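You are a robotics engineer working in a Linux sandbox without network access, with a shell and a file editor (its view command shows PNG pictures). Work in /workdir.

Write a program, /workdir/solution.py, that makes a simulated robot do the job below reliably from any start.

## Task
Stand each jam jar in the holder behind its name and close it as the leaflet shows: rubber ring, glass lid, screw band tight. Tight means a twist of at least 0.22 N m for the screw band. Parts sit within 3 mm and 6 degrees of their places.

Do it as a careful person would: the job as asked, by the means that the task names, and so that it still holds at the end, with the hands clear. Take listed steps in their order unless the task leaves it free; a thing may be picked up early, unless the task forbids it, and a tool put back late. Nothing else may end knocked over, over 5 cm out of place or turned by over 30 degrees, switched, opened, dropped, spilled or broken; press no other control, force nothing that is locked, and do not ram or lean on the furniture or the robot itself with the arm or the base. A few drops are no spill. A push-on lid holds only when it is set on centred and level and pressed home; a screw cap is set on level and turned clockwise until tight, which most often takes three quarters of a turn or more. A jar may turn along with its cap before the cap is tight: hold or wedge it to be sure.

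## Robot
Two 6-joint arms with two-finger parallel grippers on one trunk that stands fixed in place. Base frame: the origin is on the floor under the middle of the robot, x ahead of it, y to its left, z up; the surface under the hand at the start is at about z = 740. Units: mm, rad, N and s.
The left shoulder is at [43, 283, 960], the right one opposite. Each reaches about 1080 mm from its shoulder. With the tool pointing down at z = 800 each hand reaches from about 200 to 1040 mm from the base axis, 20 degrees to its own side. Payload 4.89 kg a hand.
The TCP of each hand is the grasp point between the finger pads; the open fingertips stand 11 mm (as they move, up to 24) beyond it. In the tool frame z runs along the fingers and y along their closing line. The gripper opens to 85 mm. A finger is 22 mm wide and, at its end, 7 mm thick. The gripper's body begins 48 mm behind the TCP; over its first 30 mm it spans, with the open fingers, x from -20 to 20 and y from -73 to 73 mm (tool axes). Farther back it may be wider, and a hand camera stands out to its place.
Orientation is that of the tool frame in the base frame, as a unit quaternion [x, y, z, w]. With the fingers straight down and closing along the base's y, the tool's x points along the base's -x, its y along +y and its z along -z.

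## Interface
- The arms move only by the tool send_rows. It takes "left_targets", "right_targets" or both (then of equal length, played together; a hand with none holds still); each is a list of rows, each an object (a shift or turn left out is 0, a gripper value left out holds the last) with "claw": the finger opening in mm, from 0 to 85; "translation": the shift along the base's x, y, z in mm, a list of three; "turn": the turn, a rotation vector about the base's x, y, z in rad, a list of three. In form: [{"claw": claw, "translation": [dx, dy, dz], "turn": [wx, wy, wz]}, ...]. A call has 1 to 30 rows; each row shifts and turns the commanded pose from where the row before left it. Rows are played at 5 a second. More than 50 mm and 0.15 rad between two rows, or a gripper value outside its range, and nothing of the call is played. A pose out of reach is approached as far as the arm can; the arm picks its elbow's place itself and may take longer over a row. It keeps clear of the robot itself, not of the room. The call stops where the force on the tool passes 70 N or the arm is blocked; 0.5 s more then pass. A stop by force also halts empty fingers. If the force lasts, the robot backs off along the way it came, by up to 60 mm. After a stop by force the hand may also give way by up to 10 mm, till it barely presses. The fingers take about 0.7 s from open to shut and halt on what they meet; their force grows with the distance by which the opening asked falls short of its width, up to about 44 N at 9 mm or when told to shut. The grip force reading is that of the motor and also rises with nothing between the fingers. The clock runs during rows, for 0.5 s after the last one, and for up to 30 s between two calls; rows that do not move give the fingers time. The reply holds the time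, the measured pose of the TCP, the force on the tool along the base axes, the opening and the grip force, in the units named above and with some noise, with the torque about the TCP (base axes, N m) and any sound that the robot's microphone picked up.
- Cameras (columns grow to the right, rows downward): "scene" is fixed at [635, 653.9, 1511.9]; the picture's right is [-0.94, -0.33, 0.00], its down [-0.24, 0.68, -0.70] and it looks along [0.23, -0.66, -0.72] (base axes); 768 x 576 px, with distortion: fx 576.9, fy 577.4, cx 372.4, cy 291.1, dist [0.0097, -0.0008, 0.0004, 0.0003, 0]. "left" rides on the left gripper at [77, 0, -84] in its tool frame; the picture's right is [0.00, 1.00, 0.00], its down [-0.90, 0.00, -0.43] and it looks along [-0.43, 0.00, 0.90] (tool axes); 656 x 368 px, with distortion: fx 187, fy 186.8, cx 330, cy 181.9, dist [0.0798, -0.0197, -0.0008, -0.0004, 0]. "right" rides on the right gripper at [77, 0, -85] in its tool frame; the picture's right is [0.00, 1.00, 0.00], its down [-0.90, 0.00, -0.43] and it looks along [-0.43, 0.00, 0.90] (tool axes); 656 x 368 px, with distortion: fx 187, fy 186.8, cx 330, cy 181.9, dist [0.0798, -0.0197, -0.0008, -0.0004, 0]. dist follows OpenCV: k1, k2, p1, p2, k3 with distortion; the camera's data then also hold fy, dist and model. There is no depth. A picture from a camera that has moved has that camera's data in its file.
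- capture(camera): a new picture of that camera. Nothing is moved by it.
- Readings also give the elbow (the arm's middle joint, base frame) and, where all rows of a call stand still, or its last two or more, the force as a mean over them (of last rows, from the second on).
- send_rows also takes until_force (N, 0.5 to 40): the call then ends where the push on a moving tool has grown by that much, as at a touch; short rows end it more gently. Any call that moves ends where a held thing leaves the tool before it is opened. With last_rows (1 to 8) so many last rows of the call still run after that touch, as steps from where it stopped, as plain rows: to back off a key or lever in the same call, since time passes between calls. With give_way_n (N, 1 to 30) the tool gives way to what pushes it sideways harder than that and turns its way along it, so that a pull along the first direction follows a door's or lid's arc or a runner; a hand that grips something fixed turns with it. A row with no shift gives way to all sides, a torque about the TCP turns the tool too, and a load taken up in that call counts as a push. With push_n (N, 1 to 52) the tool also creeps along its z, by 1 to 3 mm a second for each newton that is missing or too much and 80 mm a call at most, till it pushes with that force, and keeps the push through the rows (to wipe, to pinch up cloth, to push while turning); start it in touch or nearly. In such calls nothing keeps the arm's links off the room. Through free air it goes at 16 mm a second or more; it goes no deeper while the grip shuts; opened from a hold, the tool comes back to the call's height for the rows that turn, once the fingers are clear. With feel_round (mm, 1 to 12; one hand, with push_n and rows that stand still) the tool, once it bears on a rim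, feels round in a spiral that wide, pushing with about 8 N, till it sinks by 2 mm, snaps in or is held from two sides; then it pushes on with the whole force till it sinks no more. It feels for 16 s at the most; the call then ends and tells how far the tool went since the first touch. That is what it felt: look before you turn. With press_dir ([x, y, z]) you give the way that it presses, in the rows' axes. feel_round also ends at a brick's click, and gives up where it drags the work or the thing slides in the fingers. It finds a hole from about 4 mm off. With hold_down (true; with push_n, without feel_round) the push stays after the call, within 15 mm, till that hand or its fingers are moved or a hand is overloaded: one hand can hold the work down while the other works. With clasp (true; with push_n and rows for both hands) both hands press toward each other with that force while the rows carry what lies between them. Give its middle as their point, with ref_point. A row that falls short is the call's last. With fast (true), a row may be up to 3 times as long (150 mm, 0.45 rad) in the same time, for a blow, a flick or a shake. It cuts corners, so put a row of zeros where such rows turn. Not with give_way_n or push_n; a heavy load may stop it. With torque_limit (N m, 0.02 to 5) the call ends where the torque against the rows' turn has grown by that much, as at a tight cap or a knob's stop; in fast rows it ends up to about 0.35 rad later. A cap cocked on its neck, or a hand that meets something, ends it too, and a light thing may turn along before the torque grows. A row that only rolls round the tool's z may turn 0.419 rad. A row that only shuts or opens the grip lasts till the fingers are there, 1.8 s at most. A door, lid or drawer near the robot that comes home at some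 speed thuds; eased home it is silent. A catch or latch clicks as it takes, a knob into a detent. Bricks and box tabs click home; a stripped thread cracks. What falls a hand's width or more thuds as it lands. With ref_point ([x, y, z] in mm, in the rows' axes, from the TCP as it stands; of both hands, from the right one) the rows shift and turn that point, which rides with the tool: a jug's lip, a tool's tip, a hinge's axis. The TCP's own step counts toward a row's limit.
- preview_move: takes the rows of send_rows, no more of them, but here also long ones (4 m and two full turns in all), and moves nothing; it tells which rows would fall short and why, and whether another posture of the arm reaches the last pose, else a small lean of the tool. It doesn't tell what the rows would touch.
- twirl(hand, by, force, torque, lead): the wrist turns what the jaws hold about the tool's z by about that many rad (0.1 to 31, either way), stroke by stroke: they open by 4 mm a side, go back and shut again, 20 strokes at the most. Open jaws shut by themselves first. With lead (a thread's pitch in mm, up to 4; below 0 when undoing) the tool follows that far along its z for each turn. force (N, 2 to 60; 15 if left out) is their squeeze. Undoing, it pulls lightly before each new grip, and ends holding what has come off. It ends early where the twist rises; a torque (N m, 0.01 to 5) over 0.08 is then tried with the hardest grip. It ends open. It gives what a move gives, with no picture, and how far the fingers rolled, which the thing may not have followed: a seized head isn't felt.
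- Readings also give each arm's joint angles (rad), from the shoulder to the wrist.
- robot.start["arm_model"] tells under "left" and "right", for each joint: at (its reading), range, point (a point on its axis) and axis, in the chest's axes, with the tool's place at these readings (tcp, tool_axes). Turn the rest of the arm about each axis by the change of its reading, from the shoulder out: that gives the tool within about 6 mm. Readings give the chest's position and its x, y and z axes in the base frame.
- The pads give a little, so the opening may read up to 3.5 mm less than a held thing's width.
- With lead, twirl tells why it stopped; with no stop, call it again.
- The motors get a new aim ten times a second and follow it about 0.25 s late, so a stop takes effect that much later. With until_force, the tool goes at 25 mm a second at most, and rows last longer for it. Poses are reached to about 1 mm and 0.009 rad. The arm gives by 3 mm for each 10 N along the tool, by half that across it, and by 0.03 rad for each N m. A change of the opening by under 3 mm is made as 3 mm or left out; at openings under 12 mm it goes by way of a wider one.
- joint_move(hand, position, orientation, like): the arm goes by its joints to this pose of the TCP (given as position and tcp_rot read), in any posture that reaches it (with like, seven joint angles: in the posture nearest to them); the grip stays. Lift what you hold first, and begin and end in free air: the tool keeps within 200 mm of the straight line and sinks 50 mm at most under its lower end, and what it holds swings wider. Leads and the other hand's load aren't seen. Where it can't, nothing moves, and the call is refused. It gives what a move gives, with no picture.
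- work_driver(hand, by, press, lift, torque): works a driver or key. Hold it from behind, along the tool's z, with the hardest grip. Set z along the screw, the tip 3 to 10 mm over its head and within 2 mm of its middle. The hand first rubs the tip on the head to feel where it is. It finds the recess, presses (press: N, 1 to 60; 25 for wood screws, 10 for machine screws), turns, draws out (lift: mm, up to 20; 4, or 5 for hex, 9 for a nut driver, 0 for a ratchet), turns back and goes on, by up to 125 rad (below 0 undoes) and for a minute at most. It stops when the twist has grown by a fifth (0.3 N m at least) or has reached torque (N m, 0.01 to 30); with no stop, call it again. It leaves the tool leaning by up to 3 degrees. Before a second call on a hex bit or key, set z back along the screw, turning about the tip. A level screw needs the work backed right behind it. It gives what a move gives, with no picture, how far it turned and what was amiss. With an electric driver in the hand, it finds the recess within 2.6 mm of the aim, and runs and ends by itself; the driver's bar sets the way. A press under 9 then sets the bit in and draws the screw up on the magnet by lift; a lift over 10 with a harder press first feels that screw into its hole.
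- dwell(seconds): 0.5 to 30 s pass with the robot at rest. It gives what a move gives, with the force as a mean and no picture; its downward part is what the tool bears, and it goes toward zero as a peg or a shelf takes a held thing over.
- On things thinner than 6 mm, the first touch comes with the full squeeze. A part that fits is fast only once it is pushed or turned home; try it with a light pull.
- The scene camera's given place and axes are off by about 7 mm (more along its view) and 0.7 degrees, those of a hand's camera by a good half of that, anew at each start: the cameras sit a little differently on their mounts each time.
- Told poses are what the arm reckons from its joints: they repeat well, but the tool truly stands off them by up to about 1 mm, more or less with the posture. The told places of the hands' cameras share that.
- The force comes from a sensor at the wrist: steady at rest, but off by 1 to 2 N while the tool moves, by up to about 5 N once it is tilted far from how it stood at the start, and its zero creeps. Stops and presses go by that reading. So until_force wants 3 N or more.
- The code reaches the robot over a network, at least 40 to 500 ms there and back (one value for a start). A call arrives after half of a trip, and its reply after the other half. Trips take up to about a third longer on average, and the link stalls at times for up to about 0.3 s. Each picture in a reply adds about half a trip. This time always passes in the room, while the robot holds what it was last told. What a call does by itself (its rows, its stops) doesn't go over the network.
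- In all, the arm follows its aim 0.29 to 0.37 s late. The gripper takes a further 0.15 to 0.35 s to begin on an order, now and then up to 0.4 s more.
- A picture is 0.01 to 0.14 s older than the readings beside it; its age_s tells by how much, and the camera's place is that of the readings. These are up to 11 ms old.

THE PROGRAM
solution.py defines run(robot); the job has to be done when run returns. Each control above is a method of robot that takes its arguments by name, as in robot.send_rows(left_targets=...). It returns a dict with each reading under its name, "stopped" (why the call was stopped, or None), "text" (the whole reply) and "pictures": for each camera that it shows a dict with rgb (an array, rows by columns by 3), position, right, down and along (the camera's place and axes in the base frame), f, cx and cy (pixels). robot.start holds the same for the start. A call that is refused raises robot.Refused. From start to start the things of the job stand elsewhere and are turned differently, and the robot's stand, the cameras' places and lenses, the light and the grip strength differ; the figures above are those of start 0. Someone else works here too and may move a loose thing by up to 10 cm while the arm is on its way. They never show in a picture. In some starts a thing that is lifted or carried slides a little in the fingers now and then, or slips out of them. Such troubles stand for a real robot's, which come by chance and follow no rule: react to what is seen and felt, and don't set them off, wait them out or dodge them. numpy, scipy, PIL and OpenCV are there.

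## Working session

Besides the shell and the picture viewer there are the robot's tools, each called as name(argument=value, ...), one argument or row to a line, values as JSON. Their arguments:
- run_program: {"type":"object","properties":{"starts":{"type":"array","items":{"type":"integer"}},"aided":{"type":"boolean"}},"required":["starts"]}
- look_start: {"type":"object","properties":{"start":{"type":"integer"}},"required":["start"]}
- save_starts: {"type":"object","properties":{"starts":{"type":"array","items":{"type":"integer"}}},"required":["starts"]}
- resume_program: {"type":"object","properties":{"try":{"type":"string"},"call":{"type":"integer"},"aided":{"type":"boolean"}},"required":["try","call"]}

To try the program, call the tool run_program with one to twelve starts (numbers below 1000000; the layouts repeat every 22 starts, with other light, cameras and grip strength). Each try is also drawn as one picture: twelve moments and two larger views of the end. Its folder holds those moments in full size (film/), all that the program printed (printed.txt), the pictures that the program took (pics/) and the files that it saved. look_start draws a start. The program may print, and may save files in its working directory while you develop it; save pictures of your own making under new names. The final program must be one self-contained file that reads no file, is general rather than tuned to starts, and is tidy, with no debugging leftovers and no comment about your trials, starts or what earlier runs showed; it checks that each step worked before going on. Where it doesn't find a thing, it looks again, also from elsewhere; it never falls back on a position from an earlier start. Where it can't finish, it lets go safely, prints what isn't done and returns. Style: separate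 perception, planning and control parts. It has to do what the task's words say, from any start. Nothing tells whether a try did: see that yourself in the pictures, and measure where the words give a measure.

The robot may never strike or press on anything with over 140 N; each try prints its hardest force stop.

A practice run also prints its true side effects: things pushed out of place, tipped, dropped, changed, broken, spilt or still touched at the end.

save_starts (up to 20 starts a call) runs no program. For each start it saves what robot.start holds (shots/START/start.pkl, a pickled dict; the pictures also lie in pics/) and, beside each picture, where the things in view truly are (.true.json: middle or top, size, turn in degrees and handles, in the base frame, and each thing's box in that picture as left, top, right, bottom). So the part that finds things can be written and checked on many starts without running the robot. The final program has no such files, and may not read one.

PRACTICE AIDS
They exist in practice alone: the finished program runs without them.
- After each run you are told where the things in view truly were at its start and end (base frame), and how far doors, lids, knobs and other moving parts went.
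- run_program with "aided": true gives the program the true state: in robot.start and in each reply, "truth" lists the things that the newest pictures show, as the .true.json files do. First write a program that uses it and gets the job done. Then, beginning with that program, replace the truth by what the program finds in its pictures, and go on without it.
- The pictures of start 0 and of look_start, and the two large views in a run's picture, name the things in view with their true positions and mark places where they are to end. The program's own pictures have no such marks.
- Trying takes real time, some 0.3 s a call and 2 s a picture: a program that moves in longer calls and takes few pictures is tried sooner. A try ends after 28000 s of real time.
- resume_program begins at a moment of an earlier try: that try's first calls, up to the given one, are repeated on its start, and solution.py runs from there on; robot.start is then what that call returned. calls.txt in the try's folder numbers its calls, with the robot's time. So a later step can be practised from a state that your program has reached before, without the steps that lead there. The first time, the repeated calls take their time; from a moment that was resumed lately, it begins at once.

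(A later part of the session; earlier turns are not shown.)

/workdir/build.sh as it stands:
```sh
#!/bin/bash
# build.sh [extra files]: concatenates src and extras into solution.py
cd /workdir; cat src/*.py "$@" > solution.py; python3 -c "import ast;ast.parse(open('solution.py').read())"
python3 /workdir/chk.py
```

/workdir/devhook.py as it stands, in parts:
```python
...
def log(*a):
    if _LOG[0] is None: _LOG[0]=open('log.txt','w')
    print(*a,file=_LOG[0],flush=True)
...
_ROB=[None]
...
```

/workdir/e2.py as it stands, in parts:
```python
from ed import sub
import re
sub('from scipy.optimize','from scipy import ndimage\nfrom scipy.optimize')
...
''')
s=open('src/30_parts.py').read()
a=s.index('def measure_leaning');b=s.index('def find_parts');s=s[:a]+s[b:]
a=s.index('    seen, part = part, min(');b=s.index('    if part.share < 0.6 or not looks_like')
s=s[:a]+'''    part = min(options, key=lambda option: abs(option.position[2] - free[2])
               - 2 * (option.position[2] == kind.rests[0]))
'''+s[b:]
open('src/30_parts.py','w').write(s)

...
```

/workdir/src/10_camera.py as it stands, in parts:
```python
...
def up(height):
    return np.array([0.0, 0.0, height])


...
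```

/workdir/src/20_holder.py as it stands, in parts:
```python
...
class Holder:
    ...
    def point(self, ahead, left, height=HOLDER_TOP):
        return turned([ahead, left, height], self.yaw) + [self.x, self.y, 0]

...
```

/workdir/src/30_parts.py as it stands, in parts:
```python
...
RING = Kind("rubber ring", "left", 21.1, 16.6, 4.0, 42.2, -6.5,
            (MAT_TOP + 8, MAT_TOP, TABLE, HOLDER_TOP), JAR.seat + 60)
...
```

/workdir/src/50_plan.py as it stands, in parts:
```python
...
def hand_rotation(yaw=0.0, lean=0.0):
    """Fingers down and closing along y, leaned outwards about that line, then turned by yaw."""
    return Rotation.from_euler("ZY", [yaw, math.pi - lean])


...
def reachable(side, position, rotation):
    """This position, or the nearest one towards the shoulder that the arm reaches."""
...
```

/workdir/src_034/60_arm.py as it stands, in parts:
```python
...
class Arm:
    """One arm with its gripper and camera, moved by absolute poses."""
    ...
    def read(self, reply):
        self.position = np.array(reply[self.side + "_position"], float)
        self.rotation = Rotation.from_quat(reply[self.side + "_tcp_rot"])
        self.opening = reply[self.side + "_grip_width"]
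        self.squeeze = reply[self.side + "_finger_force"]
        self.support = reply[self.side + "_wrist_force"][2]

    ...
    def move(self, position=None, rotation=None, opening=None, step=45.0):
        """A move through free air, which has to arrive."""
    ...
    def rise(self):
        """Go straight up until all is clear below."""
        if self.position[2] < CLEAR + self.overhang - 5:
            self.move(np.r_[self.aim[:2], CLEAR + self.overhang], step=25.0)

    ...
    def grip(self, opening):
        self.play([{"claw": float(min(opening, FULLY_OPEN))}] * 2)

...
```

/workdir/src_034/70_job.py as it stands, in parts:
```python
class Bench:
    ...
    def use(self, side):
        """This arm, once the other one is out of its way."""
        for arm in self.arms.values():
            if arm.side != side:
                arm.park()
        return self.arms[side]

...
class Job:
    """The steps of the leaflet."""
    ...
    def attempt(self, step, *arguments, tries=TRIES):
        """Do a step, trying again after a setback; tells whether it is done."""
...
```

```bash
cd /workdir; cat src/50_plan.py src/60_arm.py
```

```text
# ================================================================== planning

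def hand_rotation(yaw=0.0, lean=0.0):
    """Fingers down and closing along y, leaned outwards about that line, then turned by yaw."""
    return Rotation.from_euler("ZY", [yaw, math.pi - lean])


def yaw_of(rotation):
    closing = rotation.apply([0, 1, 0])
    return math.atan2(-closing[0], closing[1])


def straight_rows(shift, start, end, step):
    """Rows for a straight move that starts and ends softly and never winds the wrist past its back."""
    yaws = yaw_of(start), yaw_of(end)
    first, last = (Rotation.from_euler("z", -yaw) * r for yaw, r in zip(yaws, (start, end)))
    tilt, sweep = (last * first.inv()).as_rotvec(), yaws[1] - yaws[0]
    count = math.ceil(max(np.linalg.norm(shift) / step, (np.linalg.norm(tilt) + abs(sweep)) / 0.14, 1))
    marks = np.r_[0, (np.arange(count) + 0.5) / count, 1] if count > 1 else np.array([0.0, 1.0])
    poses = [Rotation.from_euler("z", yaws[0] + mark * sweep) * Rotation.from_rotvec(mark * tilt) * first
             for mark in marks]
    return [{"translation": (shift * part).tolist(), "turn": (after * before.inv()).as_rotvec().tolist()}
            for part, before, after in zip(np.diff(marks), poses, poses[1:])]


def nearer_side(y):
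    return "left" if y > 0 else "right"


def in_reach(side, position, rotation):
    """Whether the arm gets there with its elbow still a little bent."""
    sign = SIDES[side]
    z = rotation.apply([0, 0, 1])
    wrist = np.asarray(position) - HAND_LENGTH * z - [SHOULDER[0], sign * SHOULDER[1], SHOULDER[2]]
    swing = math.atan2(wrist[1], wrist[0]) + sign * math.asin(ARM_OFFSET / math.hypot(*wrist[:2]))
    across = np.array([-math.sin(swing), math.cos(swing), 0])
    link = np.cross(z, across)
    span = wrist - WRIST_LINK * link / np.linalg.norm(link)
    return np.linalg.norm(span - across * (span @ across)) < ARM_SPAN


def least_lean(side, positions, yaw=0.0, most=40):
    """The smallest lean with which all these positions are in reach, or None."""
    for degrees in range(most + 1):
        rotation = hand_rotation(yaw, math.radians(degrees))
        if all(in_reach(side, position, rotation) for position in positions):
            return math.radians(degrees)
    return None


def tip_drop(opening, lean=0.0):
    """How far the lowest corner of a finger lies below the TCP."""
    return fingertip(opening) * math.cos(lean) + FINGER_WIDTH / 2 * abs(math.sin(lean))


def reachable(side, position, rotation):
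    """This position, or the nearest one towards the shoulder that the arm reaches."""
    position = np.array(position, float)
    inwards = np.array([SHOULDER[0], SIDES[side] * SHOULDER[1], position[2]]) - position
    while not in_reach(side, position, rotation):
        position += 0.005 * inwards
    return position


@dataclass
class Grasp:
    position: np.ndarray
    yaw: float
    lean: float
    opening: float
    width: float
    merit: float


def rim_of(part):
    """Points round the top of a part, as an obstacle."""
    return Outline.circle(0.55 * part.kind.width, part.kind.height).points + part.position


def room_for_hand(tips, yaw, opening, obstacles):
    """The least sideways gap between the obstacles' top edges and a hand with its fingertips here."""
    points = turned(obstacles[obstacles[:, 2] > tips[2]] - tips, -yaw)
    flare = np.maximum(points[:, 2] - 33, 0)
    size = np.minimum(np.c_[FINGER_WIDTH + flare / 2, opening + 22 + 1.3 * flare], [40, 146])
    return box_distance(points, size).min(initial=99)


def plan_grasps(side, part, obstacles):
    """The ways to take a part, best first: within reach, upright, with room for the fingers.

    A ring that is off its peg leaves no room for the fingers below it, and is taken by its wall,
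    where that is highest.
    """
    kind, grasps, usual = part.kind, [], part.position[2] == part.kind.rests[0]
    yaws = part.yaw + np.radians([0, 90, -90] if kind is JAR else range(-90, 91, 15))
    pinch = kind.pinch if usual else max(kind.pinch, -0.4)
    if kind is RING and not usual:
        width, ways = RING_WALL, [(-kind.hole, 24), (kind.hole, 24)]
    else:
        width, ways = kind.width, [(0, kind.width + 14), (0, kind.width + 8)]
    for yaw, (aside, opening) in itertools.product(yaws[np.abs(yaws) < STROKE + 0.3], ways):
        rise = part.slope * aside * math.sin(part.yaw - yaw)
        tips = part.position[2] + pinch + rise
        tcp = np.r_[part.position[:2], tips + fingertip(width)] + turned([0, aside, 0], yaw)
        lean = least_lean(side, [tcp, tcp + up(CLEAR - min(tips, part.position[2]))], yaw, 25)
        if lean is None:
            continue
        room = room_for_hand(np.r_[tcp[:2], tips], yaw, opening, obstacles)
        tcp[2] = tips + tip_drop(width, lean)
        tcp -= turned([(tcp[2] - part.position[2] - kind.height * 0.6) * math.tan(lean), 0, 0], yaw)
        merit = min(room, 8) + 0.3 * (opening - width) - 20 * lean - abs(yaw) + 3 * rise
        grasps.append(Grasp(tcp, yaw, lean, opening, width, merit))
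    return sorted(grasps, key=lambda grasp: -grasp.merit)


def plan_sweep(holder):
    """Lanes (side, start, end, yaw) between and round the jars, then round the holder's foot."""
    for tips, lefts, aheads in ((HOLDER_TOP + 2, (0, -79, 79), (10, -68, 88)),
                                (MAT_TOP + 3, (-99, 99), (-104, 104))):
        height = tips + fingertip(0)
        for y in lefts:
            side = nearer_side(holder.y + y)
            yaw = holder.yaw + SIDES[side] * math.pi / 2
            yield side, holder.point(-105, y, height), holder.point(105, y, height), yaw
        side = nearer_side(holder.y)
        for x, y in itertools.product(aheads, [100 * SIDES[side]]):
            yield side, holder.point(x, y, height), holder.point(x, -y, height), holder.yaw


def slide_clearance(start, end, mats):
    """The least gap between the holder and the mats on a straight slide between poses (x, y, yaw)."""
    corners = grid((-0.5, 0.5), (-0.5, 0.5))
    rounded = corners * [HOLDER_SIZE[0] - 2 * HOLDER_CORNER, HOLDER_SIZE[1] - 2 * HOLDER_CORNER, 0]
    gap = 99.0
    for (x, y, yaw), (mat_x, mat_y, mat_yaw) in itertools.product(np.linspace(start, end, 16), mats):
        apart = np.array([x - mat_x, y - mat_y, 0])
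        own = box_distance(turned(turned(rounded, yaw) + apart, -mat_yaw), MAT_SIZE, 8) - HOLDER_CORNER
        other = box_distance(turned(turned(corners * [*MAT_SIZE, 0], mat_yaw) - apart, -yaw),
                             HOLDER_SIZE, HOLDER_CORNER) + 3
        gap = min(gap, own.min(), other.min())
    return gap


def plan_draw(holder, mats):
    """Two poses by which the holder comes to the work place: a small step aside, then straight."""
    def merit(path):
        aside, end = path
        return min(slide_clearance(aside, end, mats), 9) - 0.04 * abs(end[1]) - 0.1 * abs(aside[1] - holder.y)

    return max(((np.array([holder.x, holder.y + step, holder.yaw]), np.array([WORK_X, y, holder.yaw]))
                for step in range(-12, 13, 3) for y in range(-60, 61, 15)), key=merit)


def plan_return(holder, home, mats):
    """The next push towards home: its direction against the holder's axis, and the pose it ends in."""
    here = np.array([holder.x, holder.y, holder.yaw])

    def push_from(start):
        options = []
        for short, step in itertools.product((0, 10, 20), range(-16, 17, 4)):
            end = np.array([home.x - short, home.y + step, holder.yaw + np.clip(home.yaw - holder.yaw, -0.5, 0.5)])
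            heading = math.atan2(end[1] - start[1], max(end[0] - start[0], 1))
            slant = max(abs(heading - start[2]), abs(heading - end[2]))
            options.append((min(slide_clearance(start, end, mats), 8) - 0.15 * math.hypot(short, step)
                            - 100 * max(slant - 0.25, 0), end))
        return max(options, key=lambda option: option[0])

    merit, end = push_from(here)
    if merit < 0:
        starts = [here + [0, step, 0] for step in range(-180, 181, 15) if step]
        starts = [start for start in starts if slide_clearance(here, start, mats) > 2]
        merits = [push_from(start)[0] - 0.01 * distance(start, here) for start in starts]
        if starts and max(merits) > merit + 3:
            start = starts[int(np.argmax(merits))]
            return math.copysign(math.pi / 2, start[1] - here[1]), start
    return 0.0, end


# =================================================================== control

class Setback(Exception):
    """A step did not work out; it may be tried again."""


class Arm:
    """One arm with its gripper and camera, moved by absolute poses."""

    def __init__(self, robot, side):
        self.robot, self.side, self.sign = robot, side, SIDES[side]
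        self.mount = self.hold = None
        self.tare = 0.0     # the upward force that the wrist reads in free air
        self.read(robot.start)
        self.resync()

    def read(self, reply):
        self.position = np.array(reply[self.side + "_position"], float)
        self.rotation = Rotation.from_quat(reply[self.side + "_tcp_rot"])
        self.opening = reply[self.side + "_grip_width"]
        self.squeeze = reply[self.side + "_finger_force"]
        self.support = reply[self.side + "_wrist_force"][2]

    def resync(self):
        self.aim, self.aim_rotation = self.position, self.rotation

    @property
    def yaw(self):
        return yaw_of(self.aim_rotation)

    @property
    def underside(self):
        """Where the held part is."""
        return self.position + turned(self.hold.offset, self.yaw)

    @property
    def overhang(self):
        """How far fingers and held part reach below the TCP."""
        return max(fingertip(self.opening) + 3, -self.hold.offset[2] if self.hold else 0)

    def play(self, rows, **options):
        """Send rows; returns why they were stopped, or None."""
        for first in range(0, len(rows), 30):
            try:
                reply = self.robot.send_rows(**{self.side + "_targets": rows[first:first + 30]}, **options)
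            except self.robot.Refused as refusal:
                raise Setback(f"a move was refused ({refusal})") from None
            self.read(reply)
            if reply["stopped"]:
                break
        return reply["stopped"]

    def travel(self, position=None, rotation=None, opening=None, step=45.0, **options):
        """Go in a straight line, starting and ending softly; returns why it was stopped, or None."""
        position = self.aim if position is None else np.array(position, float)
        rotation = self.aim_rotation if rotation is None else rotation
        rows = straight_rows(position - self.aim, self.aim_rotation, rotation, step)
        if opening is not None:
            rows[0]["claw"] = float(opening)
        stopped = self.play(rows + [{"translation": [0, 0, 0]}], **options)
        miss = (self.rotation * rotation.inv()).as_rotvec()
        if stopped or np.linalg.norm(self.position - position) > 3 or np.linalg.norm(miss) > 0.03:
            self.resync()
        else:
            self.aim = position + 0.3 * (self.position - position)
            self.aim_rotation = Rotation.from_rotvec(0.5 * miss) * rotation
        return stopped

    def move(self, position=None, rotation=None, opening=None, step=45.0):
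        """A move through free air, which has to arrive."""
        goal = self.aim if position is None else position
        stopped = self.travel(position, rotation, opening, step)
        if (self.hold and self.still_holds()) if stopped else np.linalg.norm(self.position - goal) > 3:
            stopped = self.travel(goal, rotation, opening, step)
        if stopped or np.linalg.norm(self.position - goal) > 6:
            raise Setback(f"the {self.side} hand did not arrive ({stopped or 'it fell short'})")
        self.tare = self.support

    def rise(self):
        """Go straight up until all is clear below."""
        if self.position[2] < CLEAR + self.overhang - 5:
            self.move(np.r_[self.aim[:2], CLEAR + self.overhang], step=25.0)

    def go(self, position, rotation, opening=None):
        """Reach a pose over everything that stands on the table."""
        step = 30.0 if self.hold else 45.0
        self.rise()
        if position[2] < CLEAR + self.overhang - 12:
            self.move(np.r_[position[:2], CLEAR + self.overhang], rotation, opening, step)
            step = 20.0
        self.move(position, rotation, opening, step)

    def park(self):
        place = [560.0, self.sign * 400.0, 950.0]
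        if distance(self.position, place) > 20:
            self.go(place, hand_rotation())

    def settle(self, position, rotation, tolerance=0.3, tries=8):
        """Repeat a short move until the hand's reading is sideways within the tolerance."""
        for attempt in range(tries):
            self.move(position + up(0.5 * (attempt % 2)), rotation, step=12.0)
            askew = (self.rotation * rotation.inv()).magnitude()
            if distance(self.position, position) < tolerance * (1 + attempt / tries) and askew < 0.008:
                return

    def feel(self, position, force=5.0, step=5.0):
        """Move until something is touched; tells whether it was."""
        return bool(self.travel(position, step=step, until_force=force))

    def pushing(self, force):
        return {"push_n": max(force + self.tare, 1.0), "press_dir": [0, 0, -1]}

    def press(self, force, seconds=1.0, **options):
        """Creep straight down, pushing with this force at most."""
        self.play([{"translation": [0, 0, 0]}] * round(5 * seconds), **self.pushing(force), **options)
        self.resync()

    def sink(self, force, floor):
        """Creep down until the hand rests on something, or the TCP has passed the floor's height."""
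        for _ in range(10):
            before = self.position[2]
            self.press(force, 1.2)
            if before - self.position[2] < 0.5 or self.position[2] < floor:
                return

    def screw(self, angle, push, twist):
        """Turn what the fingers grip about its axis, pushing down; tells whether the twist stopped it."""
        count = math.ceil(abs(angle) / 0.135)
        rows = [{"turn": [0, 0, angle / count]}] * count
        axis = turned(self.hold.offset, self.yaw) if self.hold else np.zeros(3)
        stopped = self.play(rows, **self.pushing(push), torque_limit=twist, ref_point=axis.tolist())
        self.resync()
        return "torque" in (stopped or "")

    def grip(self, opening):
        self.play([{"claw": float(min(opening, FULLY_OPEN))}] * 2)

    def pinch_lightly(self, width):
        """Shut the fingers until they just touch, so that rubber keeps its shape."""
        aim = width - 0.4
        for _ in range(30):
            self.grip(aim)
            if 0.35 <= self.squeeze <= 0.85:
                return
            aim += -0.15 if self.squeeze < 0.35 else 0.15
            self.grip(width + 5)
            if aim < width - 2.5:
                break
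        raise Setback("the fingers found no light grip")

    def release(self, width):
        self.hold = None
        self.grip(width + 11)

    def look(self):
        picture = self.robot.capture(camera=self.side)["pictures"][self.side]
        return View(picture, Tool(self.position, self.rotation, self.opening), self.mount)

    def still_holds(self, view=None):
        """Whether the part is still in the fingers; notes how it sits there now."""
        if self.opening < self.hold.width - 4:
            return False
        seen = measure_hold(view or self.look(), self.hold)
        self.hold = seen or self.hold
        return seen is not None or self.hold.kind is not RING

    def check_hold(self, view=None):
        if not self.still_holds(view):
            raise Setback(f"a {self.hold.kind.name} slipped out of the fingers")

    def rests_between(self, low, high):
        """Whether the held part's underside is between these heights; it may have slid in the fingers."""
        return low < self.underside[2] < high or (self.still_holds() and low < self.underside[2] < high)

    def hover(self, underside, yaw):
        """Bring the held part level to this place, from above."""
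        position, rotation = underside - turned(self.hold.offset, yaw), hand_rotation(yaw, self.hold.lean)
        self.move(np.r_[position[:2], max(self.aim[2], position[2])], rotation, step=30.0)
        self.settle(position, rotation)
```

```bash
cd /workdir; cat src/70_job.py
```

```text
class Bench:
    """The holder: where it is, and how it is brought to the work place and back."""

    def __init__(self, arms):
        self.arms = arms
        self.holder = self.home = self.names = None
        self.mats = []
        self.stacks = [[] for _ in POCKETS]
        self.tight = set()

    @property
    def filled(self):
        return [index for index, stack in enumerate(self.stacks) if stack]

    @property
    def jars(self):
        return [Part(JAR, self.holder.pocket(index, JAR.seat)) for index in self.filled]

    @property
    def edges(self):
        """Points round the tops of the holder and the mats."""
        rim = Outline.rectangle((0, 0), HOLDER_SIZE, 6).at(self.holder.point(0, 0), self.holder.yaw)
        return [rim.points] + [Outline.rectangle((0, 0), MAT_SIZE, 6).at([x, y, MAT_TOP], yaw).points
                               for x, y, yaw in self.mats]

    @property
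    def at_work_place(self):
        return abs(self.holder.x - WORK_X) < 30 and abs(self.holder.y) < 80

    def is_loose(self, part):
        """Whether a part can lie where it was seen: beside the holder, or on it between the jars."""
        inside = box_distance(turned(part.position - self.holder.point(0, 0), -self.holder.yaw), HOLDER_SIZE)
        if not part.on_holder:
            return inside > 10
        return inside < 0 and all(distance(part.position, jar.position) > 40 for jar in self.jars)

    def confirm(self, index, parts):
        """Take note of the parts that a pocket was seen to hold; any surprise is a setback."""
        if parts != self.stacks[index]:
            self.stacks[index] = parts
            self.tight.discard(index)
            listed = ", ".join(kind.name for kind in parts) or "nothing"
            raise Setback(f"the pocket for {self.names[index]} now holds {listed}")

    def use(self, side):
        """This arm, once the other one is out of its way."""
        for arm in self.arms.values():
            if arm.side != side:
                arm.park()
        return self.arms[side]

    def locate(self, arm):
        """Look for the holder from above, first where it was last seen."""
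        stations = [(800, 40), (700, 0), (700, 150), (800, 170), (660, -120)]
        stations = [(x, y * arm.sign) for x, y in stations]
        if self.holder:
            stations.insert(0, (self.holder.x + 45, self.holder.y))
        rotation = hand_rotation(0, arm.hold.lean if arm.hold else 0)
        for x, y in stations:
            arm.go(reachable(arm.side, [x, y, 935], rotation), rotation, None if arm.hold else FULLY_OPEN)
            view = arm.look()
            holder = find_holder(view, self.filled)
            if holder:
                self.holder = holder if arm.mount is None else refine_holder(view, holder, self.filled)[0]
                self.home = self.home or self.holder
                return view
        raise Setback("the holder was not found")

    def survey_mats(self):
        """Look down into the gap on either side of the holder's place."""
        self.mats = []
        for side in ("left", "right"):
            arm = self.use(side)
            arm.go(reachable(side, [880, self.home.y + arm.sign * 170, 950], hand_rotation()),
                   hand_rotation(), FULLY_OPEN)
            mat = find_mat(arm.look(), arm.sign)
            if mat is not None:
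                self.mats.append(mat)

    def draw(self):
        """Draw the holder to the work place by the wall between its front pockets."""
        self.locate(self.use("left"))
        for _ in range(2):
            if self.at_work_place:
                return
            if not self.mats:
                self.survey_mats()
            arm = self.use("left" if self.holder.y > 30 else "right")
            self.locate(arm)
            wall = self.holder.point(-31, 0, MAT_TOP + 2)
            lean = least_lean(arm.side, [wall + up(25), wall + up(100)], self.holder.yaw)
            if lean is None:
                raise Setback("the holder is out of reach")
            rotation = hand_rotation(self.holder.yaw, lean)
            grasp = wall + up(tip_drop(32, lean)) - turned([20 * math.sin(lean), 0, 0], self.holder.yaw)
            arm.go(grasp + up(35), rotation, 58)
            if arm.feel(grasp, 10) and arm.position[2] > grasp[2] + 5:
                raise Setback("the fingers missed the holder's pockets")
            arm.grip(0)
            if arm.opening > 25:
                for x, y, _ in plan_draw(self.holder, self.mats):
                    if arm.feel(grasp + [x - self.holder.x, y - self.holder.y, 0], 35, 1.5 * SLIDE):
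                        break
                self.holder = Holder(*(arm.position - grasp)[:2] + [self.holder.x, self.holder.y], self.holder.yaw)
            arm.grip(58)
            self.locate(arm)
        raise Setback("the holder did not come to the work place")

    def calibrate(self, side):
        """Find how this hand's camera sits on its mount, and read the holder's names."""
        arm, views = self.use(side), []
        self.locate(arm)
        for degrees, aside, height in ((0, 50, 850), (0, -50, 850), (0, 0, 905), (75, 0, 850), (130, 0, 850),
                                       (-80, 0, 850)):
            rotation = hand_rotation(self.holder.yaw + arm.sign * math.radians(degrees))
            station = self.holder.point(0, 0, height) + turned([50, aside, 0], yaw_of(rotation))
            arm.move(reachable(side, station, rotation), rotation, FULLY_OPEN)
            views.append(arm.look())
        mount, holder, share = calibrate(views, self.holder)
        if share < 0.8:
            raise Setback(f"the {side} camera's pictures of the holder do not agree")
        arm.mount, self.holder, self.names = mount, holder, read_names(views[2], holder)

    def push(self, arm, face, end):
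        """Push the holder with the open fingertips to a pose (x, y, yaw), along its axis turned by face."""
        def hand(pose, gap):
            back = (HOLDER_SIZE[1 if face else 0] + FINGER_WIDTH) / 2 + gap
            middle = np.r_[pose[:2], MAT_TOP + 3 + fingertip(FULLY_OPEN)]
            return middle - turned([back, 0, 0], pose[2] + face), hand_rotation(pose[2] + face)

        start = np.array([self.holder.x, self.holder.y, self.holder.yaw])
        end = start + (end - start) / math.ceil(distance(start, end) / 140)
        position, rotation = hand(start, 10)
        arm.go(np.r_[position[:2], CLEAR + 15], rotation, FULLY_OPEN)
        if arm.feel(position, 8):
            raise Setback("the fingers met something beside the holder")
        if not arm.travel(*hand(end, 0), step=SLIDE, until_force=30):
            self.holder = Holder(*end)
        arm.travel(arm.aim - turned([16, 0, 0], arm.yaw), step=10.0)

    def sweep(self):
        """Run the shut fingers along the jars and the holder, to lay flat what leans there."""
        self.locate(self.use("left"))
        for side, start, end, yaw in plan_sweep(self.holder):
            arm = self.use(side)
            arm.go(np.r_[start[:2], CLEAR + 27], hand_rotation(yaw), 0)
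            if not arm.feel(start):
                arm.feel(end, 6, SLIDE)
                arm.feel(arm.aim + (start - arm.aim) / 4)
            arm.rise()

    def give_back(self):
        """Push the holder back to where it stood."""
        self.survey_mats()
        arm = self.use("left" if self.home.y > 30 else "right")
        for _ in range(6):
            self.locate(arm)
            if (distance(self.holder.point(0, 0), self.home.point(0, 0)) < 32
                    and abs(self.holder.yaw - self.home.yaw) < 0.25):
                return
            self.push(arm, *plan_return(self.holder, self.home, self.mats))
        raise Setback("the holder did not go back to its place")


class Job:
    """The steps of the leaflet."""

    def __init__(self, robot):
        self.arms = {side: Arm(robot, side) for side in SIDES}
        self.bench = Bench(self.arms)
        self.taken = {}         # for each kind, the last one taken, with a place and a yaw to set it down
        self.tried = []         # the parts that were reached for

    # ---- taking parts

    def misses(self, part):
        """How often a part was reached for at this place before."""
        return sum(other.kind is part.kind and distance(part.position, other.position) < 20
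                   for other in self.tried)

    def search(self, arm, kind):
        """The loose parts of this kind, and all else that may be in the fingers' way."""
        stations = [(x, arm.sign * y) for x, y in ((900, 270), (760, 270), (880, 440), (760, 60), (700, -120))]
        stations.insert(2, self.bench.holder.point(10, 0)[:2] + [CAMERA_OFFSET, 0])
        for x, y in stations:
            arm.go(reachable(arm.side, [x, y, 950], hand_rotation()), hand_rotation(), FULLY_OPEN)
            view = arm.look()
            parts = [part for part in find_parts(view, kind, kind.rests)
                     if self.bench.is_loose(part) and (part.share > 0.7 or self.misses(part) < 2)]
            if parts:
                return parts, self.bench.jars + (find_parts(view, BAND, BAND.rests[:1]) if kind is LID else [])
        if kind is not JAR:
            for index in self.bench.filled:
                self.look_into(arm, index)
            self.bench.sweep()
        raise Setback(f"no {kind.name} was found")

    def choose(self, arm, kind):
        """The part of this kind that is easiest to take, measured from close by, and a grasp for it."""
        parts, others = self.search(arm, kind)

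        def grasps_for(part):
            rims = [rim_of(other) for other in parts + others if distance(other.position, part.position) > 20]
            return plan_grasps(arm.side, part, np.vstack(rims + self.bench.edges))

        part = max(parts, key=lambda part: max([grasp.merit for grasp in grasps_for(part)], default=-99)
                   + 20 * part.share - 8 * self.misses(part))
        earlier = self.misses(part)
        self.tried.append(part)
        yaw = (0.0, 0.8, -0.8)[earlier % 3]
        station = part.position + turned([CAMERA_OFFSET * part.on_holder, 0, kind.height + 53], yaw)
        if any(distance(station, jar.position) < 130 for jar in self.bench.jars):
            station[2] = max(station[2], CLEAR + arm.overhang)
        arm.go(reachable(arm.side, station, hand_rotation(yaw)), hand_rotation(yaw))
        view = arm.look()
        part = measure_closely(view, part) or measure_nearby(view, part)
        grasps = grasps_for(part) if part else []
        if not grasps:
            raise Setback(f"a {kind.name} cannot be taken where it was seen")
        return part, grasps[earlier % len(grasps)]

    def fetch(self, arm, kind):
        """Pick up a part of this kind."""
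        part, grasp = self.choose(arm, kind)
        rotation, lightly = hand_rotation(grasp.yaw, grasp.lean), grasp.width == RING.width and kind is RING
        top = part.position[2] + kind.height + part.slope * kind.radius
        over = np.r_[grasp.position[:2], top + 8 + tip_drop(grasp.width)]
        arm.move(np.r_[over[:2], max(arm.aim[2] - 15 * (not part.on_holder), over[2])], rotation, grasp.opening)
        if arm.aim[2] > over[2] + 15 and arm.feel(over, 7):
            raise Setback(f"the fingers met something above a {kind.name}")
        arm.settle(over, rotation, 0.6)
        if arm.feel(grasp.position, 7) and arm.position[2] > grasp.position[2] + 2:
            raise Setback(f"the fingers met something beside a {kind.name}")
        if lightly:
            arm.pinch_lightly(grasp.width)
        else:
            arm.grip(max(grasp.width - 8, 0))
        if abs(arm.opening - grasp.width) > 3.5:
            raise Setback(f"the fingers did not close on a {kind.name}")
        offset = turned(part.position - arm.position, -grasp.yaw)
        offset[1] *= grasp.width < kind.width
        arm.hold, self.taken[kind] = Hold(kind, offset, grasp.lean, grasp.width), replace(part, yaw=grasp.yaw)
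        arm.move(arm.aim + up(24), step=4.0 if lightly else 12.0)
        if part.slope:
            self.taken[kind] = Part(kind, np.array([WORK_X - 10, self.bench.holder.y + arm.sign * 175, TABLE]))
            raise Setback(f"a leaning {kind.name} has to be laid flat first")
        arm.check_hold()

    def put_back(self, arm):
        """Set down what is held. A ring that is not seen in the fingers may still hang there askew."""
        taken, held = self.taken[arm.hold.kind], arm.still_holds()
        place, yaw = taken.position, taken.yaw
        if held or arm.hold.kind is RING:
            arm.rise()
            above = np.r_[place[:2], arm.aim[2]] - turned([*arm.hold.offset[:2], 0], yaw)
            place = place + reachable(arm.side, above, hand_rotation(yaw, arm.hold.lean)) - above
            arm.hover(place + up(14), yaw)
        if held:
            arm.feel(arm.aim - up(14), 4, 2)
        arm.release(arm.hold.width)

    # ---- setting parts in their places

    def look_into(self, arm, index, turn=0.0):
        """A picture from straight above a pocket and the middle of its jar, wherever the holder now is."""
        bench, stack = self.bench, self.bench.stacks[index]
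        for aside in (0, 0, 20, -20):
            rotation = hand_rotation(bench.holder.yaw + turn, arm.hold.lean if arm.hold else 0)
            station = (bench.holder.pocket(index, CLEAR + arm.overhang)
                       + turned([CAMERA_OFFSET, aside, 0], yaw_of(rotation)))
            arm.go(reachable(arm.side, station, rotation), rotation)
            view, middle = arm.look(), bench.holder.pocket(index)[:2]
            if arm.hold:
                arm.check_hold(view)
            if not stack:
                holder, share = refine_holder(view, bench.holder, bench.filled)
                if share > 0.5 and distance(holder.pocket(index), middle) < 4:
                    bench.holder = holder
                    return view, holder.pocket(index)[:2]
            elif seen := read_pocket(view, middle, stack, bench.names[index]):
                bench.confirm(index, seen[0])
                return view, seen[1]
            elif pocket_is_empty(view, bench.holder, index):
                bench.confirm(index, [])
            bench.locate(arm)
        raise Setback("the place for a part was not seen")

    def lower(self, arm, force, slack, search):
        """Lower the held part to its seat, feeling round for the way in if it stops short."""
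        kind = arm.hold.kind
        floor = kind.seat - arm.hold.offset[2] - 4
        arm.sink(force, floor)
        if arm.underside[2] > kind.seat + slack:
            arm.press(force + 4, 2, feel_round=search)
            arm.sink(force, floor)
        if not arm.rests_between(kind.seat - 2.4, kind.seat + 2.4):
            raise Setback(f"a {kind.name} did not go down to its seat")

    def leave(self, arm, index):
        """Let go of the held part, which now belongs to this pocket."""
        self.bench.stacks[index].append(arm.hold.kind)
        arm.release(arm.hold.width)

    def stand_jar(self, arm, _):
        """Stand the held jar behind its name, its label to the front."""
        arm.rise()
        view = arm.look()
        arm.check_hold(view)
        flavour, label_ahead = read_jar(view, arm.hold, self.taken[JAR].jam)
        index, turn = self.bench.names.index(flavour), 0 if label_ahead else arm.sign * math.pi / 2
        if self.bench.stacks[index]:
            raise Setback(f"a second jar looks like {flavour}")
        _, middle = self.look_into(arm, index, turn)
        arm.hover(np.r_[middle, HOLDER_TOP + 3], self.bench.holder.yaw + turn)
        self.lower(arm, 5, 2.4, 3)
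        self.leave(arm, index)
        self.look_into(arm, index)

    def lay_ring(self, arm, index):
        """Lay the held ring round the jar's mouth."""
        _, middle = self.look_into(arm, index)
        tips = -fingertip(arm.opening) - arm.hold.offset[2]
        arm.hover(np.r_[middle, RING.seat + max(5, 3 - tips)], arm.yaw)
        arm.sink(4, RING.seat - 2 + fingertip(arm.opening))
        if arm.position[2] - fingertip(arm.opening) > RING.seat + 4.5:
            raise Setback("the fingers did not get down to the jar's rim")
        self.leave(arm, index)
        self.centre_ring(arm, index)

    def centre_ring(self, arm, index):
        """Shut the fingers on the jar's neck, which lines up a ring that sticks out, until it is centred."""
        for _ in range(3):
            view, middle = self.look_into(arm, index)
            off = ring_offset(view, middle)
            if np.linalg.norm(off) < 0.7:
                return
            rotation = hand_rotation(wrap(math.atan2(off[1], off[0]) + math.pi / 2, math.pi))
            position = np.r_[middle, RING.seat - 4 + fingertip(RING.width)]
            arm.move(np.r_[middle, arm.aim[2]], rotation, min(RING.width + 12 + 2 * np.linalg.norm(off), 78))
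            arm.settle(position + up(14), rotation, 0.6)
            if not arm.feel(position):
                arm.grip(RING.width - 3)
                arm.release(RING.width)

    def lay_lid(self, arm, index):
        """Set the held lid with its plug into the jar's mouth."""
        view, middle = self.look_into(arm, index)
        if np.linalg.norm(ring_offset(view, middle)) > 2:
            self.put_back(arm)
            self.centre_ring(arm, index)
            raise Setback("a ring had shifted on its jar")
        arm.hover(np.r_[middle, LID.seat + 8], arm.yaw)
        self.lower(arm, 4, 1.0, 2.5)
        self.leave(arm, index)
        self.look_into(arm, index)

    def start_band(self, arm, index):
        """Set the held band over the lid and turn it onto its thread."""
        _, middle = self.look_into(arm, index)
        arm.hover(np.r_[middle, LID.seat + LID.height + 3], STROKE)
        floor = BAND.seat - arm.hold.offset[2]
        arm.sink(4, floor)
        if arm.underside[2] > BAND.seat + 7:
            arm.press(8, 2, feel_round=2)
            arm.sink(4, floor)
        if not arm.rests_between(BAND.seat + 1, BAND.seat + 13):
            raise Setback("a band did not go over its lid")
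        if arm.screw(-2 * STROKE, 4, TWIST) or not arm.rests_between(BAND.seat - 2, BAND.seat + 6.5):
            arm.screw(STROKE + 0.3 - arm.yaw, 1, 2 * TWIST)
            raise Setback("a band did not take its thread")
        self.leave(arm, index)

    def reach_round(self, index, yaw):
        """Bring the open fingers down round the lid or band on a jar; returns the arm that is there."""
        kind = self.bench.stacks[index][-1]
        arm = self.bench.use(kind.side)
        _, middle = self.look_into(arm, index)
        arm.move(np.r_[middle, arm.aim[2]], hand_rotation(yaw), kind.width + 11)
        arm.settle(np.r_[middle, CLEAR + fingertip(arm.opening) - 2], hand_rotation(yaw), 0.6)
        if arm.feel(np.r_[middle, kind.seat + kind.pinch + 2 * (kind is BAND) + fingertip(kind.width)]):
            raise Setback(f"the fingers met something beside a {kind.name}")
        return arm

    def take_off(self, index):
        """Take the lid or band off a jar on which a part is missing below it."""
        kind = self.bench.stacks[index][-1]
        arm = self.reach_round(index, -STROKE if kind is BAND else 0.0)
        arm.grip(kind.width - 8)
        if kind is BAND:
            arm.screw(2 * STROKE + 0.3, 1, 2 * TWIST)
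        self.bench.stacks[index].pop()
        arm.hold = Hold(kind, up(-kind.pinch - fingertip(kind.width)), 0.0, kind.width)
        arm.rise()
        self.put_back(arm)

    def tighten(self, index):
        """Turn a band stroke by stroke until it resists a fresh stroke at once with the full twist."""
        arm = self.reach_round(index, STROKE)
        position, rotation = arm.aim, arm.aim_rotation
        for _ in range(6):
            arm.grip(BAND.width - 9)
            tight = arm.screw(-2 * STROKE, 4, TWIST) and arm.yaw > STROKE - 0.6
            arm.release(BAND.width)
            if tight:
                self.bench.tight.add(index)
                return
            arm.settle(position, rotation, 0.6)
        raise Setback("a band did not get tight")

    # ---- the order of work

    def attempt(self, step, *arguments, tries=TRIES):
        """Do a step, trying again after a setback; tells whether it is done."""
        for _ in range(tries):
            try:
                step(*arguments)
                return True
            except Setback as setback:
                print(f"Setback: {setback}.")
                self.free_hands()
        return False

    def free_hands(self):
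        """Set down what is held and draw back."""
        for arm in self.arms.values():
            try:
                if arm.hold:
                    self.put_back(arm)
                elif arm.position[2] < CLEAR:
                    arm.grip(arm.opening + 11 if arm.squeeze > 2 else arm.opening)
                arm.rise()
            except Setback as setback:
                print(f"Setback: {setback}.")

    def add(self, kind, index):
        arm = self.bench.use(kind.side)
        if not arm.hold:
            self.fetch(arm, kind)
        {JAR: self.stand_jar, RING: self.lay_ring, LID: self.lay_lid, BAND: self.start_band}[kind](arm, index)

    def next_step(self, index):
        bench, stack = self.bench, self.bench.stacks[index]
        if not bench.at_work_place and min(bench.filled, default=2) >= 2:
            return (bench.draw,)
        if stack != list(KINDS[:len(stack)]):
            return self.take_off, index
        return (self.tighten, index) if BAND in stack else (self.add, KINDS[len(stack)], index)

    def fill(self):
        """Add the parts in the leaflet's order: first all jars, then all rings, lids and bands."""
        setbacks = Counter()
        while due := [(len(stack), index) for index, stack in enumerate(self.bench.stacks)
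                      if index not in self.bench.tight and setbacks[len(stack), index] < TRIES]:
            level, index = max(due) if max(due)[0] == len(KINDS) else min(due)
            setbacks[level, index] += not self.attempt(*self.next_step(index), tries=1)

    def inspect(self):
        """Look whether the closed jars are all still in their pockets."""
        for index in sorted(self.bench.tight):
            self.look_into(self.bench.use(BAND.side), index)

    def run(self):
        bench = self.bench
        if self.attempt(bench.draw) and all(self.attempt(bench.calibrate, side) for side in ("right", "left")):
            self.fill()
            if not self.attempt(self.inspect, tries=1):
                self.fill()
        returned = bench.home is None or self.attempt(bench.give_back)
        for arm in self.arms.values():
            self.attempt(arm.park)
        undone = [f"{name}: no {kind.name}" for name, stack in zip(bench.names or FLAVOURS, bench.stacks)
                  for kind in KINDS if kind not in stack]
        undone += [f"{bench.names[index]}: band not tight" for index, stack in enumerate(bench.stacks)
                   if BAND in stack and index not in bench.tight]
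        undone += [] if returned else ["the holder is not back in its place"]
        print("Not done: " + "; ".join(undone) if undone else "All four jars stand closed behind their names.")


def run(robot):
    Job(robot).run()
```

```bash
cd /workdir; grep -n "def measure_closely\|def measure_leaning\|def find_parts\|def measure_hold" src/*.py; cat ed.py; cat exp10.py; cat dv.py | head -60; cat chk.py | head -5
```

```text
src/30_parts.py:116:def measure_leaning(view, position):
src/30_parts.py:132:def find_parts(view, kind, rests):
src/40_held.py:1:def measure_closely(view, part):
src/40_held.py:34:def measure_hold(view, hold):
import glob
def sub(a,b):
    hits=[f for f in sorted(glob.glob('/workdir/src/*.py')) if a in open(f).read()]
    assert len(hits)==1,(a[:80],hits)
    s=open(hits[0]).read(); assert s.count(a)==1,(a[:80],s.count(a)); open(hits[0],'w').write(s.replace(a,b))

# experiment: drop each ring once at a random point of its carry; stop after the rings
import random as _rnd
_R=_rnd.Random(); _PLAN={'left':4,'at':None}
_move0=Arm.move
def _move(self,position=None,rotation=None,opening=None,step=45.0):
    import sys
    names=[];fr=sys._getframe(1)
    while fr: names.append(fr.f_code.co_name);fr=fr.f_back
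    if self.hold and self.hold.kind is RING and self.hold.width>20 and _PLAN['left'] and 'lay_ring' in names and 'put_back' not in names and position is not None:
        if _PLAN['at'] is None: _PLAN['at']=_R.choice(['go','go','hover'])
        if names[0]==_PLAN['at']:
            u=_R.uniform(0.45,1) if names[0]=='go' else _R.uniform(0,.9)
            _move0(self,self.aim+u*(np.array(position)-self.aim),rotation,None,step)
            log('@@ drop at',self.underside);self.grip(50);self.grip(42);_PLAN['left']-=1;_PLAN['at']=None
    return _move0(self,position,rotation,opening,step)
Arm.move=_move
def _run(self):
    b=self.bench
    _R.seed(int(self.arms['left'].position.sum()*10))
    if self.attempt(b.draw) and self.attempt(b.calibrate,'left'):
        setbacks=Counter()
        while due:=[(len(s),i) for i,s in enumerate(b.stacks) if len(s)<2 and setbacks[len(s),i]<5]:
            level,index=min(due)
            setbacks[level,index]+=not self.attempt(*self.next_step(index),tries=1)
        for i in range(4): self.attempt(self.centre_ring,self.arms['left'],i,tries=1)
        self.attempt(b.locate,self.arms['left'])
        log('@@ end',[len(s) for s in b.stacks],[(t['centre'],t['tilt']) for t in _ROB[0].truth if 'ring' in t['name']])
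Job.run=_run
import pickle,glob,sys,time
for f in sorted(glob.glob('/workdir/src/*.py')): exec(compile(open(f).read(),f,'exec'))
np.set_printoptions(precision=2,suppress=True,linewidth=200)
SETS=('006_start13','007_start2','007_start5','007_start8','007_start17')
def load(d,n,mount=None):
    r=pickle.load(open(f'/workdir/runs/{d}/{n}.pkl','rb'));h=list(r['pictures'])[0];s=r['state']
    v=View(r['pictures'][h],Tool(s[h+'_position'],Rotation.from_quat(s[h+'_tcp_rot']),s[h+'_grip_width']) if h!='scene' else None,mount);v.truth=r.get('truth');v.r=r;v.h=h
    return v
def tr(v,n): return [t for t in v.truth if n in t['name']]
def draw(v,outl,k=3,box=None):
    im=cv2.resize(v.rgb.astype('u1'),None,fx=k,fy=k,interpolation=cv2.INTER_CUBIC)
    uv=(v.project(outl.points)+.5)*k-.5
    for p,s in zip(uv,v.sees(outl.points)): cv2.circle(im,(int(round(p[0])),int(round(p[1]))),1 if k>3 else 0,(0,0,255) if s else (255,0,255),-1)
    if box: c=np.clip(uv.mean(0).astype(int),box//2,np.array(im.shape[1::-1])-box//2);im=im[c[1]-box//2:c[1]+box//2,c[0]-box//2:c[0]+box//2]
    return im[::-1,::-1]
def sheet(ims,n,name='v/a.png'):
    ims=list(ims)
    while len(ims)%n: ims.append(0*ims[0])
    cv2.imwrite('/workdir/'+name,np.vstack([np.hstack(ims[i:i+n]) for i in range(0,len(ims),n)])[...,::-1].astype('u1'))
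def P(d,n):
    r=pickle.load(open(f'/workdir/runs/{d}/p{n}.pkl','rb'));return load(d,f'p{n}',r['mount'])
def crop(v,p,half=45,size=380):
    u=np.clip(v.project(np.array(p,float)).astype(int),half,np.array(v.rgb.shape[1::-1])-half)
    return cv2.resize(v.rgb[u[1]-half:u[1]+half,u[0]-half:u[0]+half][::-1,::-1],(size,size),interpolation=cv2.INTER_CUBIC).clip(0,255)
# static check: call arity, unknown names and attributes
import ast,sys,builtins,glob
src=''.join(open(f).read() for f in sorted(glob.glob('/workdir/src/*.py')));T=ast.parse(src)
F={};M={};attrs=set()
for n in T.body:
```

```bash
cd /workdir; python3 - <<'E'
s=open('e2.py').read()
i=s.index("s=open('src/30_parts.py').read()")
rest=s[i:]
rest=rest.replace("""s=s[:a]+s[b:]
a=s.index('    seen, part = part, min(')""","""s=s[:a]+s[b:]
open('src/30_parts.py','w').write(s)
s=open('src/40_held.py').read()
a=s.index('    seen, part = part, min(')""",1)
rest=rest.replace("""'''+s[b:]
open('src/30_parts.py','w').write(s)""","""'''+s[b:]
open('src/40_held.py','w').write(s)""",1)
open('e3.py','w').write("from ed import sub\n"+rest)
E
cp -r src src_mid; python3 e3.py && ./build.sh devhook.py
```

```text
arity self.bench.tight.add(index) 1714
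arity inspected.add(level) 1769
attr part.sum 277
```

```bash
cd /workdir; cat > exp11.py <<'E'

# experiment: topple two jars during their carry; stop after the jars
import random as _rnd
_R=_rnd.Random(); _PLAN={'n':0}
class _Done(Exception): pass
_stand0=Job.stand_jar
def _stand(self,arm,i):
    _PLAN['n']+=1
    if _PLAN['n'] in _PLAN['when']:
        arm.rise()
        u=_R.uniform(0.1,0.62); p=arm.aim+u*(np.r_[self.bench.holder.point(0,0)[:2],arm.aim[2]]-arm.aim)
        yaw=_R.uniform(-1.9,1.9);rot=hand_rotation(yaw,math.radians(_R.choice([-55,55])))
        p=reachable(arm.side,p+up(15),rot)
        try: arm.move(p,rot)
        except Setback: pass
        log('@@ drop at',arm.position);arm.grip(70);arm.move(p+up(30),hand_rotation());arm.grip(30)
    return _stand0(self,arm,i)
Job.stand_jar=_stand
_next0=Job.next_step
def _next(self,index):
    if self.bench.stacks[index]: raise _Done()
    return _next0(self,index)
Job.next_step=_next
_run0=Job.run
def _run(self):
    _R.seed(int(self.arms['left'].position.sum()*10)+SEED)
    _PLAN['when']=_R.choice([(1,4),(2,5),(1,3),(3,5)])
    try: _run0(self)
    except _Done: pass
    log('@@ end',[len(s) for s in self.bench.stacks])
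Job.run=_run
SEED=0
E
cat > exp10.py <<'E'

# experiment: drop rings at a random point of their carry; stop after the rings
import random as _rnd
_R=_rnd.Random(); _PLAN={'left':4,'at':None}
class _Done(Exception): pass
_move0=Arm.move
def _move(self,position=None,rotation=None,opening=None,step=45.0):
    import sys
    names=[];fr=sys._getframe(1)
    while fr: names.append(fr.f_code.co_name);fr=fr.f_back
    if self.hold and self.hold.kind is RING and self.hold.width>20 and _PLAN['left'] and 'lay_ring' in names and position is not None:
        if _PLAN['at'] is None: _PLAN['at']=_R.choice(['go','hover','hover'])
        if names[0]==_PLAN['at']:
            u=_R.uniform(0.45,1) if names[0]=='go' else _R.uniform(0,.9)
            _move0(self,self.aim+u*(np.array(position)-self.aim)+[_R.uniform(-20,20),_R.uniform(-30,30),0],rotation,None,step)
            log('@@ drop at',self.underside);self.grip(50);self.grip(42);_PLAN['left']-=1;_PLAN['at']=None
    return _move0(self,position,rotation,opening,step)
Arm.move=_move
_next0=Job.next_step
def _next(self,index):
    if len(self.bench.stacks[index])>1: raise _Done()
    return _next0(self,index)
Job.next_step=_next
_run0=Job.run
def _run(self):
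    _R.seed(int(self.arms['left'].position.sum()*10)+SEED)
    try: _run0(self)
    except _Done: pass
    self.attempt(self.bench.locate,self.bench.use('left'))
    log('@@ end',[len(s) for s in self.bench.stacks],[(t['centre'],t['tilt']) for t in _ROB[0].truth if 'ring' in t['name']])
Job.run=_run
SEED=0
E
./build.sh exp11.py devhook.py; ls runs | tail -5; cat sh.sh; nproc
```

```text
arity self.bench.tight.add(index) 1714
arity inspected.add(level) 1769
attr part.sum 277
034_start107
034_start108
034_start109
034_start110
034_start111
#!/bin/bash
# sh.sh dir from to
sed -n "$2,$3p" runs/$1/log.txt | grep -v "${4:-NOTHING}" | sed "s/np.float64//g; s/\(\.[0-9][0-9]\)[0-9]*/\1/g; s/  */ /g; s/; the commanded pose.*//" | cut -c1-${W:-210}
2
```

```bash
cd /workdir; grep -n "pic" runs/034_start109/log.txt | sed -n 20,60p | cut -c1-80; cat t50.py | head -40; cat rp.py | head -40
```

```text
66:#54 pic left look<search<choose
69:#56 pic left look<choose<fetch
77:#63 pic left look<still_holds<check_hold
80:#65 pic left look<stand_jar<add
84:#67 pic left look<look_into<stand_jar
96:#77 pic left look<look_into<stand_jar
99:#79 pic left look<search<choose
102:#81 pic left look<choose<fetch
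109:#87 pic left look<still_holds<check_hold
112:#89 pic left look<stand_jar<add
116:#91 pic left look<look_into<stand_jar
130:#103 pic left look<look_into<stand_jar
133:#105 pic left look<search<choose
136:#107 pic left look<choose<fetch
143:#113 pic left look<still_holds<check_hold
146:#115 pic left look<stand_jar<add
153:#119 pic left look<search<choose
156:#121 pic left look<choose<fetch
163:#127 pic left look<still_holds<check_hold
166:#129 pic left look<stand_jar<add
170:#131 pic left look<look_into<stand_jar
189:#148 pic left look<look_into<stand_jar
192:#150 pic left look<search<choose
195:#152 pic left look<search<choose
198:#154 pic left look<search<choose
201:#156 pic left look<search<choose
204:#158 pic left look<search<choose
207:#160 pic left look<search<choose
211:#162 pic left look<search<choose
214:#164 pic left look<search<choose
217:#166 pic left look<search<choose
220:#168 pic left look<search<choose
223:#170 pic left look<search<choose
226:#172 pic left look<search<choose
230:#174 pic left look<search<choose
233:#176 pic left look<search<choose
236:#178 pic left look<search<choose
239:#180 pic left look<search<choose
242:#182 pic left look<search<choose
245:#184 pic left look<search<choose
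249:#186 pic left look<search<choose
from t49 import *
exec(open('src/45_fallen.py').read())
def scene(views):
    T={}
    for v in views:
        for t in v.truth or []: T[t['name'],tuple(t['centre'])]=t
    h=[t for t in T.values() if 'holder' in t['name']][-1];H=Holder(*h['centre'][:2],math.radians(h['yaw']+90))
    filled=[i for i in range(4) if any('jam jar' in t['name'] and distance(t['centre'],H.pocket(i))<8 for t in T.values())]
    return T,H,filled
def job(a):
    d,ns=a;views=[P(d,n) for n in ns];T,H,filled=scene(views)
    t0=time.time();out=find_stray_rings(views,H,filled)
    return f"{d} {ns[0]} {time.time()-t0:.0f}s true {[(t['centre'],t['tilt']) for t in T.values() if 'rubber' in t['name'] and t['centre'][2]<810]}\n     "+' | '.join(f"{p.share:.2f} {p.position+up(2)} {math.degrees(p.yaw):.0f} {math.degrees(p.slope):.0f}" for p in out)
if __name__=='__main__':
  from multiprocessing import Pool
  with Pool(2) as p:
    for r in p.imap(job,[a for pat in sys.argv[1:] for a in rounds(pat)]): print(r.replace('.0,',',').replace('.0]',']'))
# replay helper: yields (dir, picture number, function, line, previous lines) from logs
from dv import *
import re,os
def vec(s): return np.array([float(x) for x in s.split()])
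KN={k.name:k for k in KINDS}
def events(pat='027_*'):
    for d in sorted(glob.glob('/workdir/runs/'+pat)):
        n=None;by=None
        if not os.path.exists(d+'/log.txt'): continue
        for l in open(d+'/log.txt'):
            m=re.match(r'#(\d+) pic \w+ (\S+)',l)
            if m: n=int(m[1]);by=m[2]
            m=re.match(r'  = (\w+) (.*)',l)
            if m: yield d.split('/')[-1],n,by,m[1],m[2]
def holds(pat='027_*'):
    last=None
    for d,n,by,f,t in events(pat):
        if f=='measure_closely' and t!='None': k=KN[t.split(' [')[0]];last=None
        if f=='measure_hold':
            m=re.match(r'(.*) off \[(.*?)\] d \[(.*?)\] lean (\S+) dl (\S+)',t)
            if m:
                k=KN[m[1]];h=Hold(k,vec(m[2])-vec(m[3]),math.radians(float(m[4])-float(m[5])),k.width);last=Hold(k,vec(m[2]),math.radians(float(m[4])),k.width)
                yield d,n,h,last
            elif last: yield d,n,last,None
import os
M2=pickle.load(open('/workdir/mounts2.pkl','rb')) if os.path.exists('/workdir/mounts2.pkl') else {}
def Q(d,n):
    v=P(d,n)
    if (d,v.h) in M2: v.seat(M2[d,v.h])
    return v
KEY={'jar':'jam jar','rubber ring':'ring','glass lid':'lid','screw band':'band'};MID={'jar':31,'rubber ring':2,'glass lid':1,'screw band':10}
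def true(v,kind,pos):
    T=[t for t in v.truth if KEY[kind.name] in t['name'] and 'board' not in t['name']]
    if not T: return None,None
    t=min(T,key=lambda t:np.linalg.norm(np.array(t['centre'])-up(MID[kind.name])-pos));return np.array(t['centre'])-up(MID[kind.name]),t
def radial(v,o,c):
    """median radial offset (mm) of the picture's edge from outline o about centre c"""
    t=trace(v,o,2);out=(o.points-c)*[1,1,0];out/=np.linalg.norm(out,axis=1,keepdims=True)
    sc=((v.project(o.points+out)-v.project(o.points))*t[1]).sum(1);w=(t[2]>0.4)&(np.abs(sc)>.3)
    return -np.median(misfit(v,o.points,t)[w]/t[2][w]/sc[w]) if w.sum()>8 else np.nan
```

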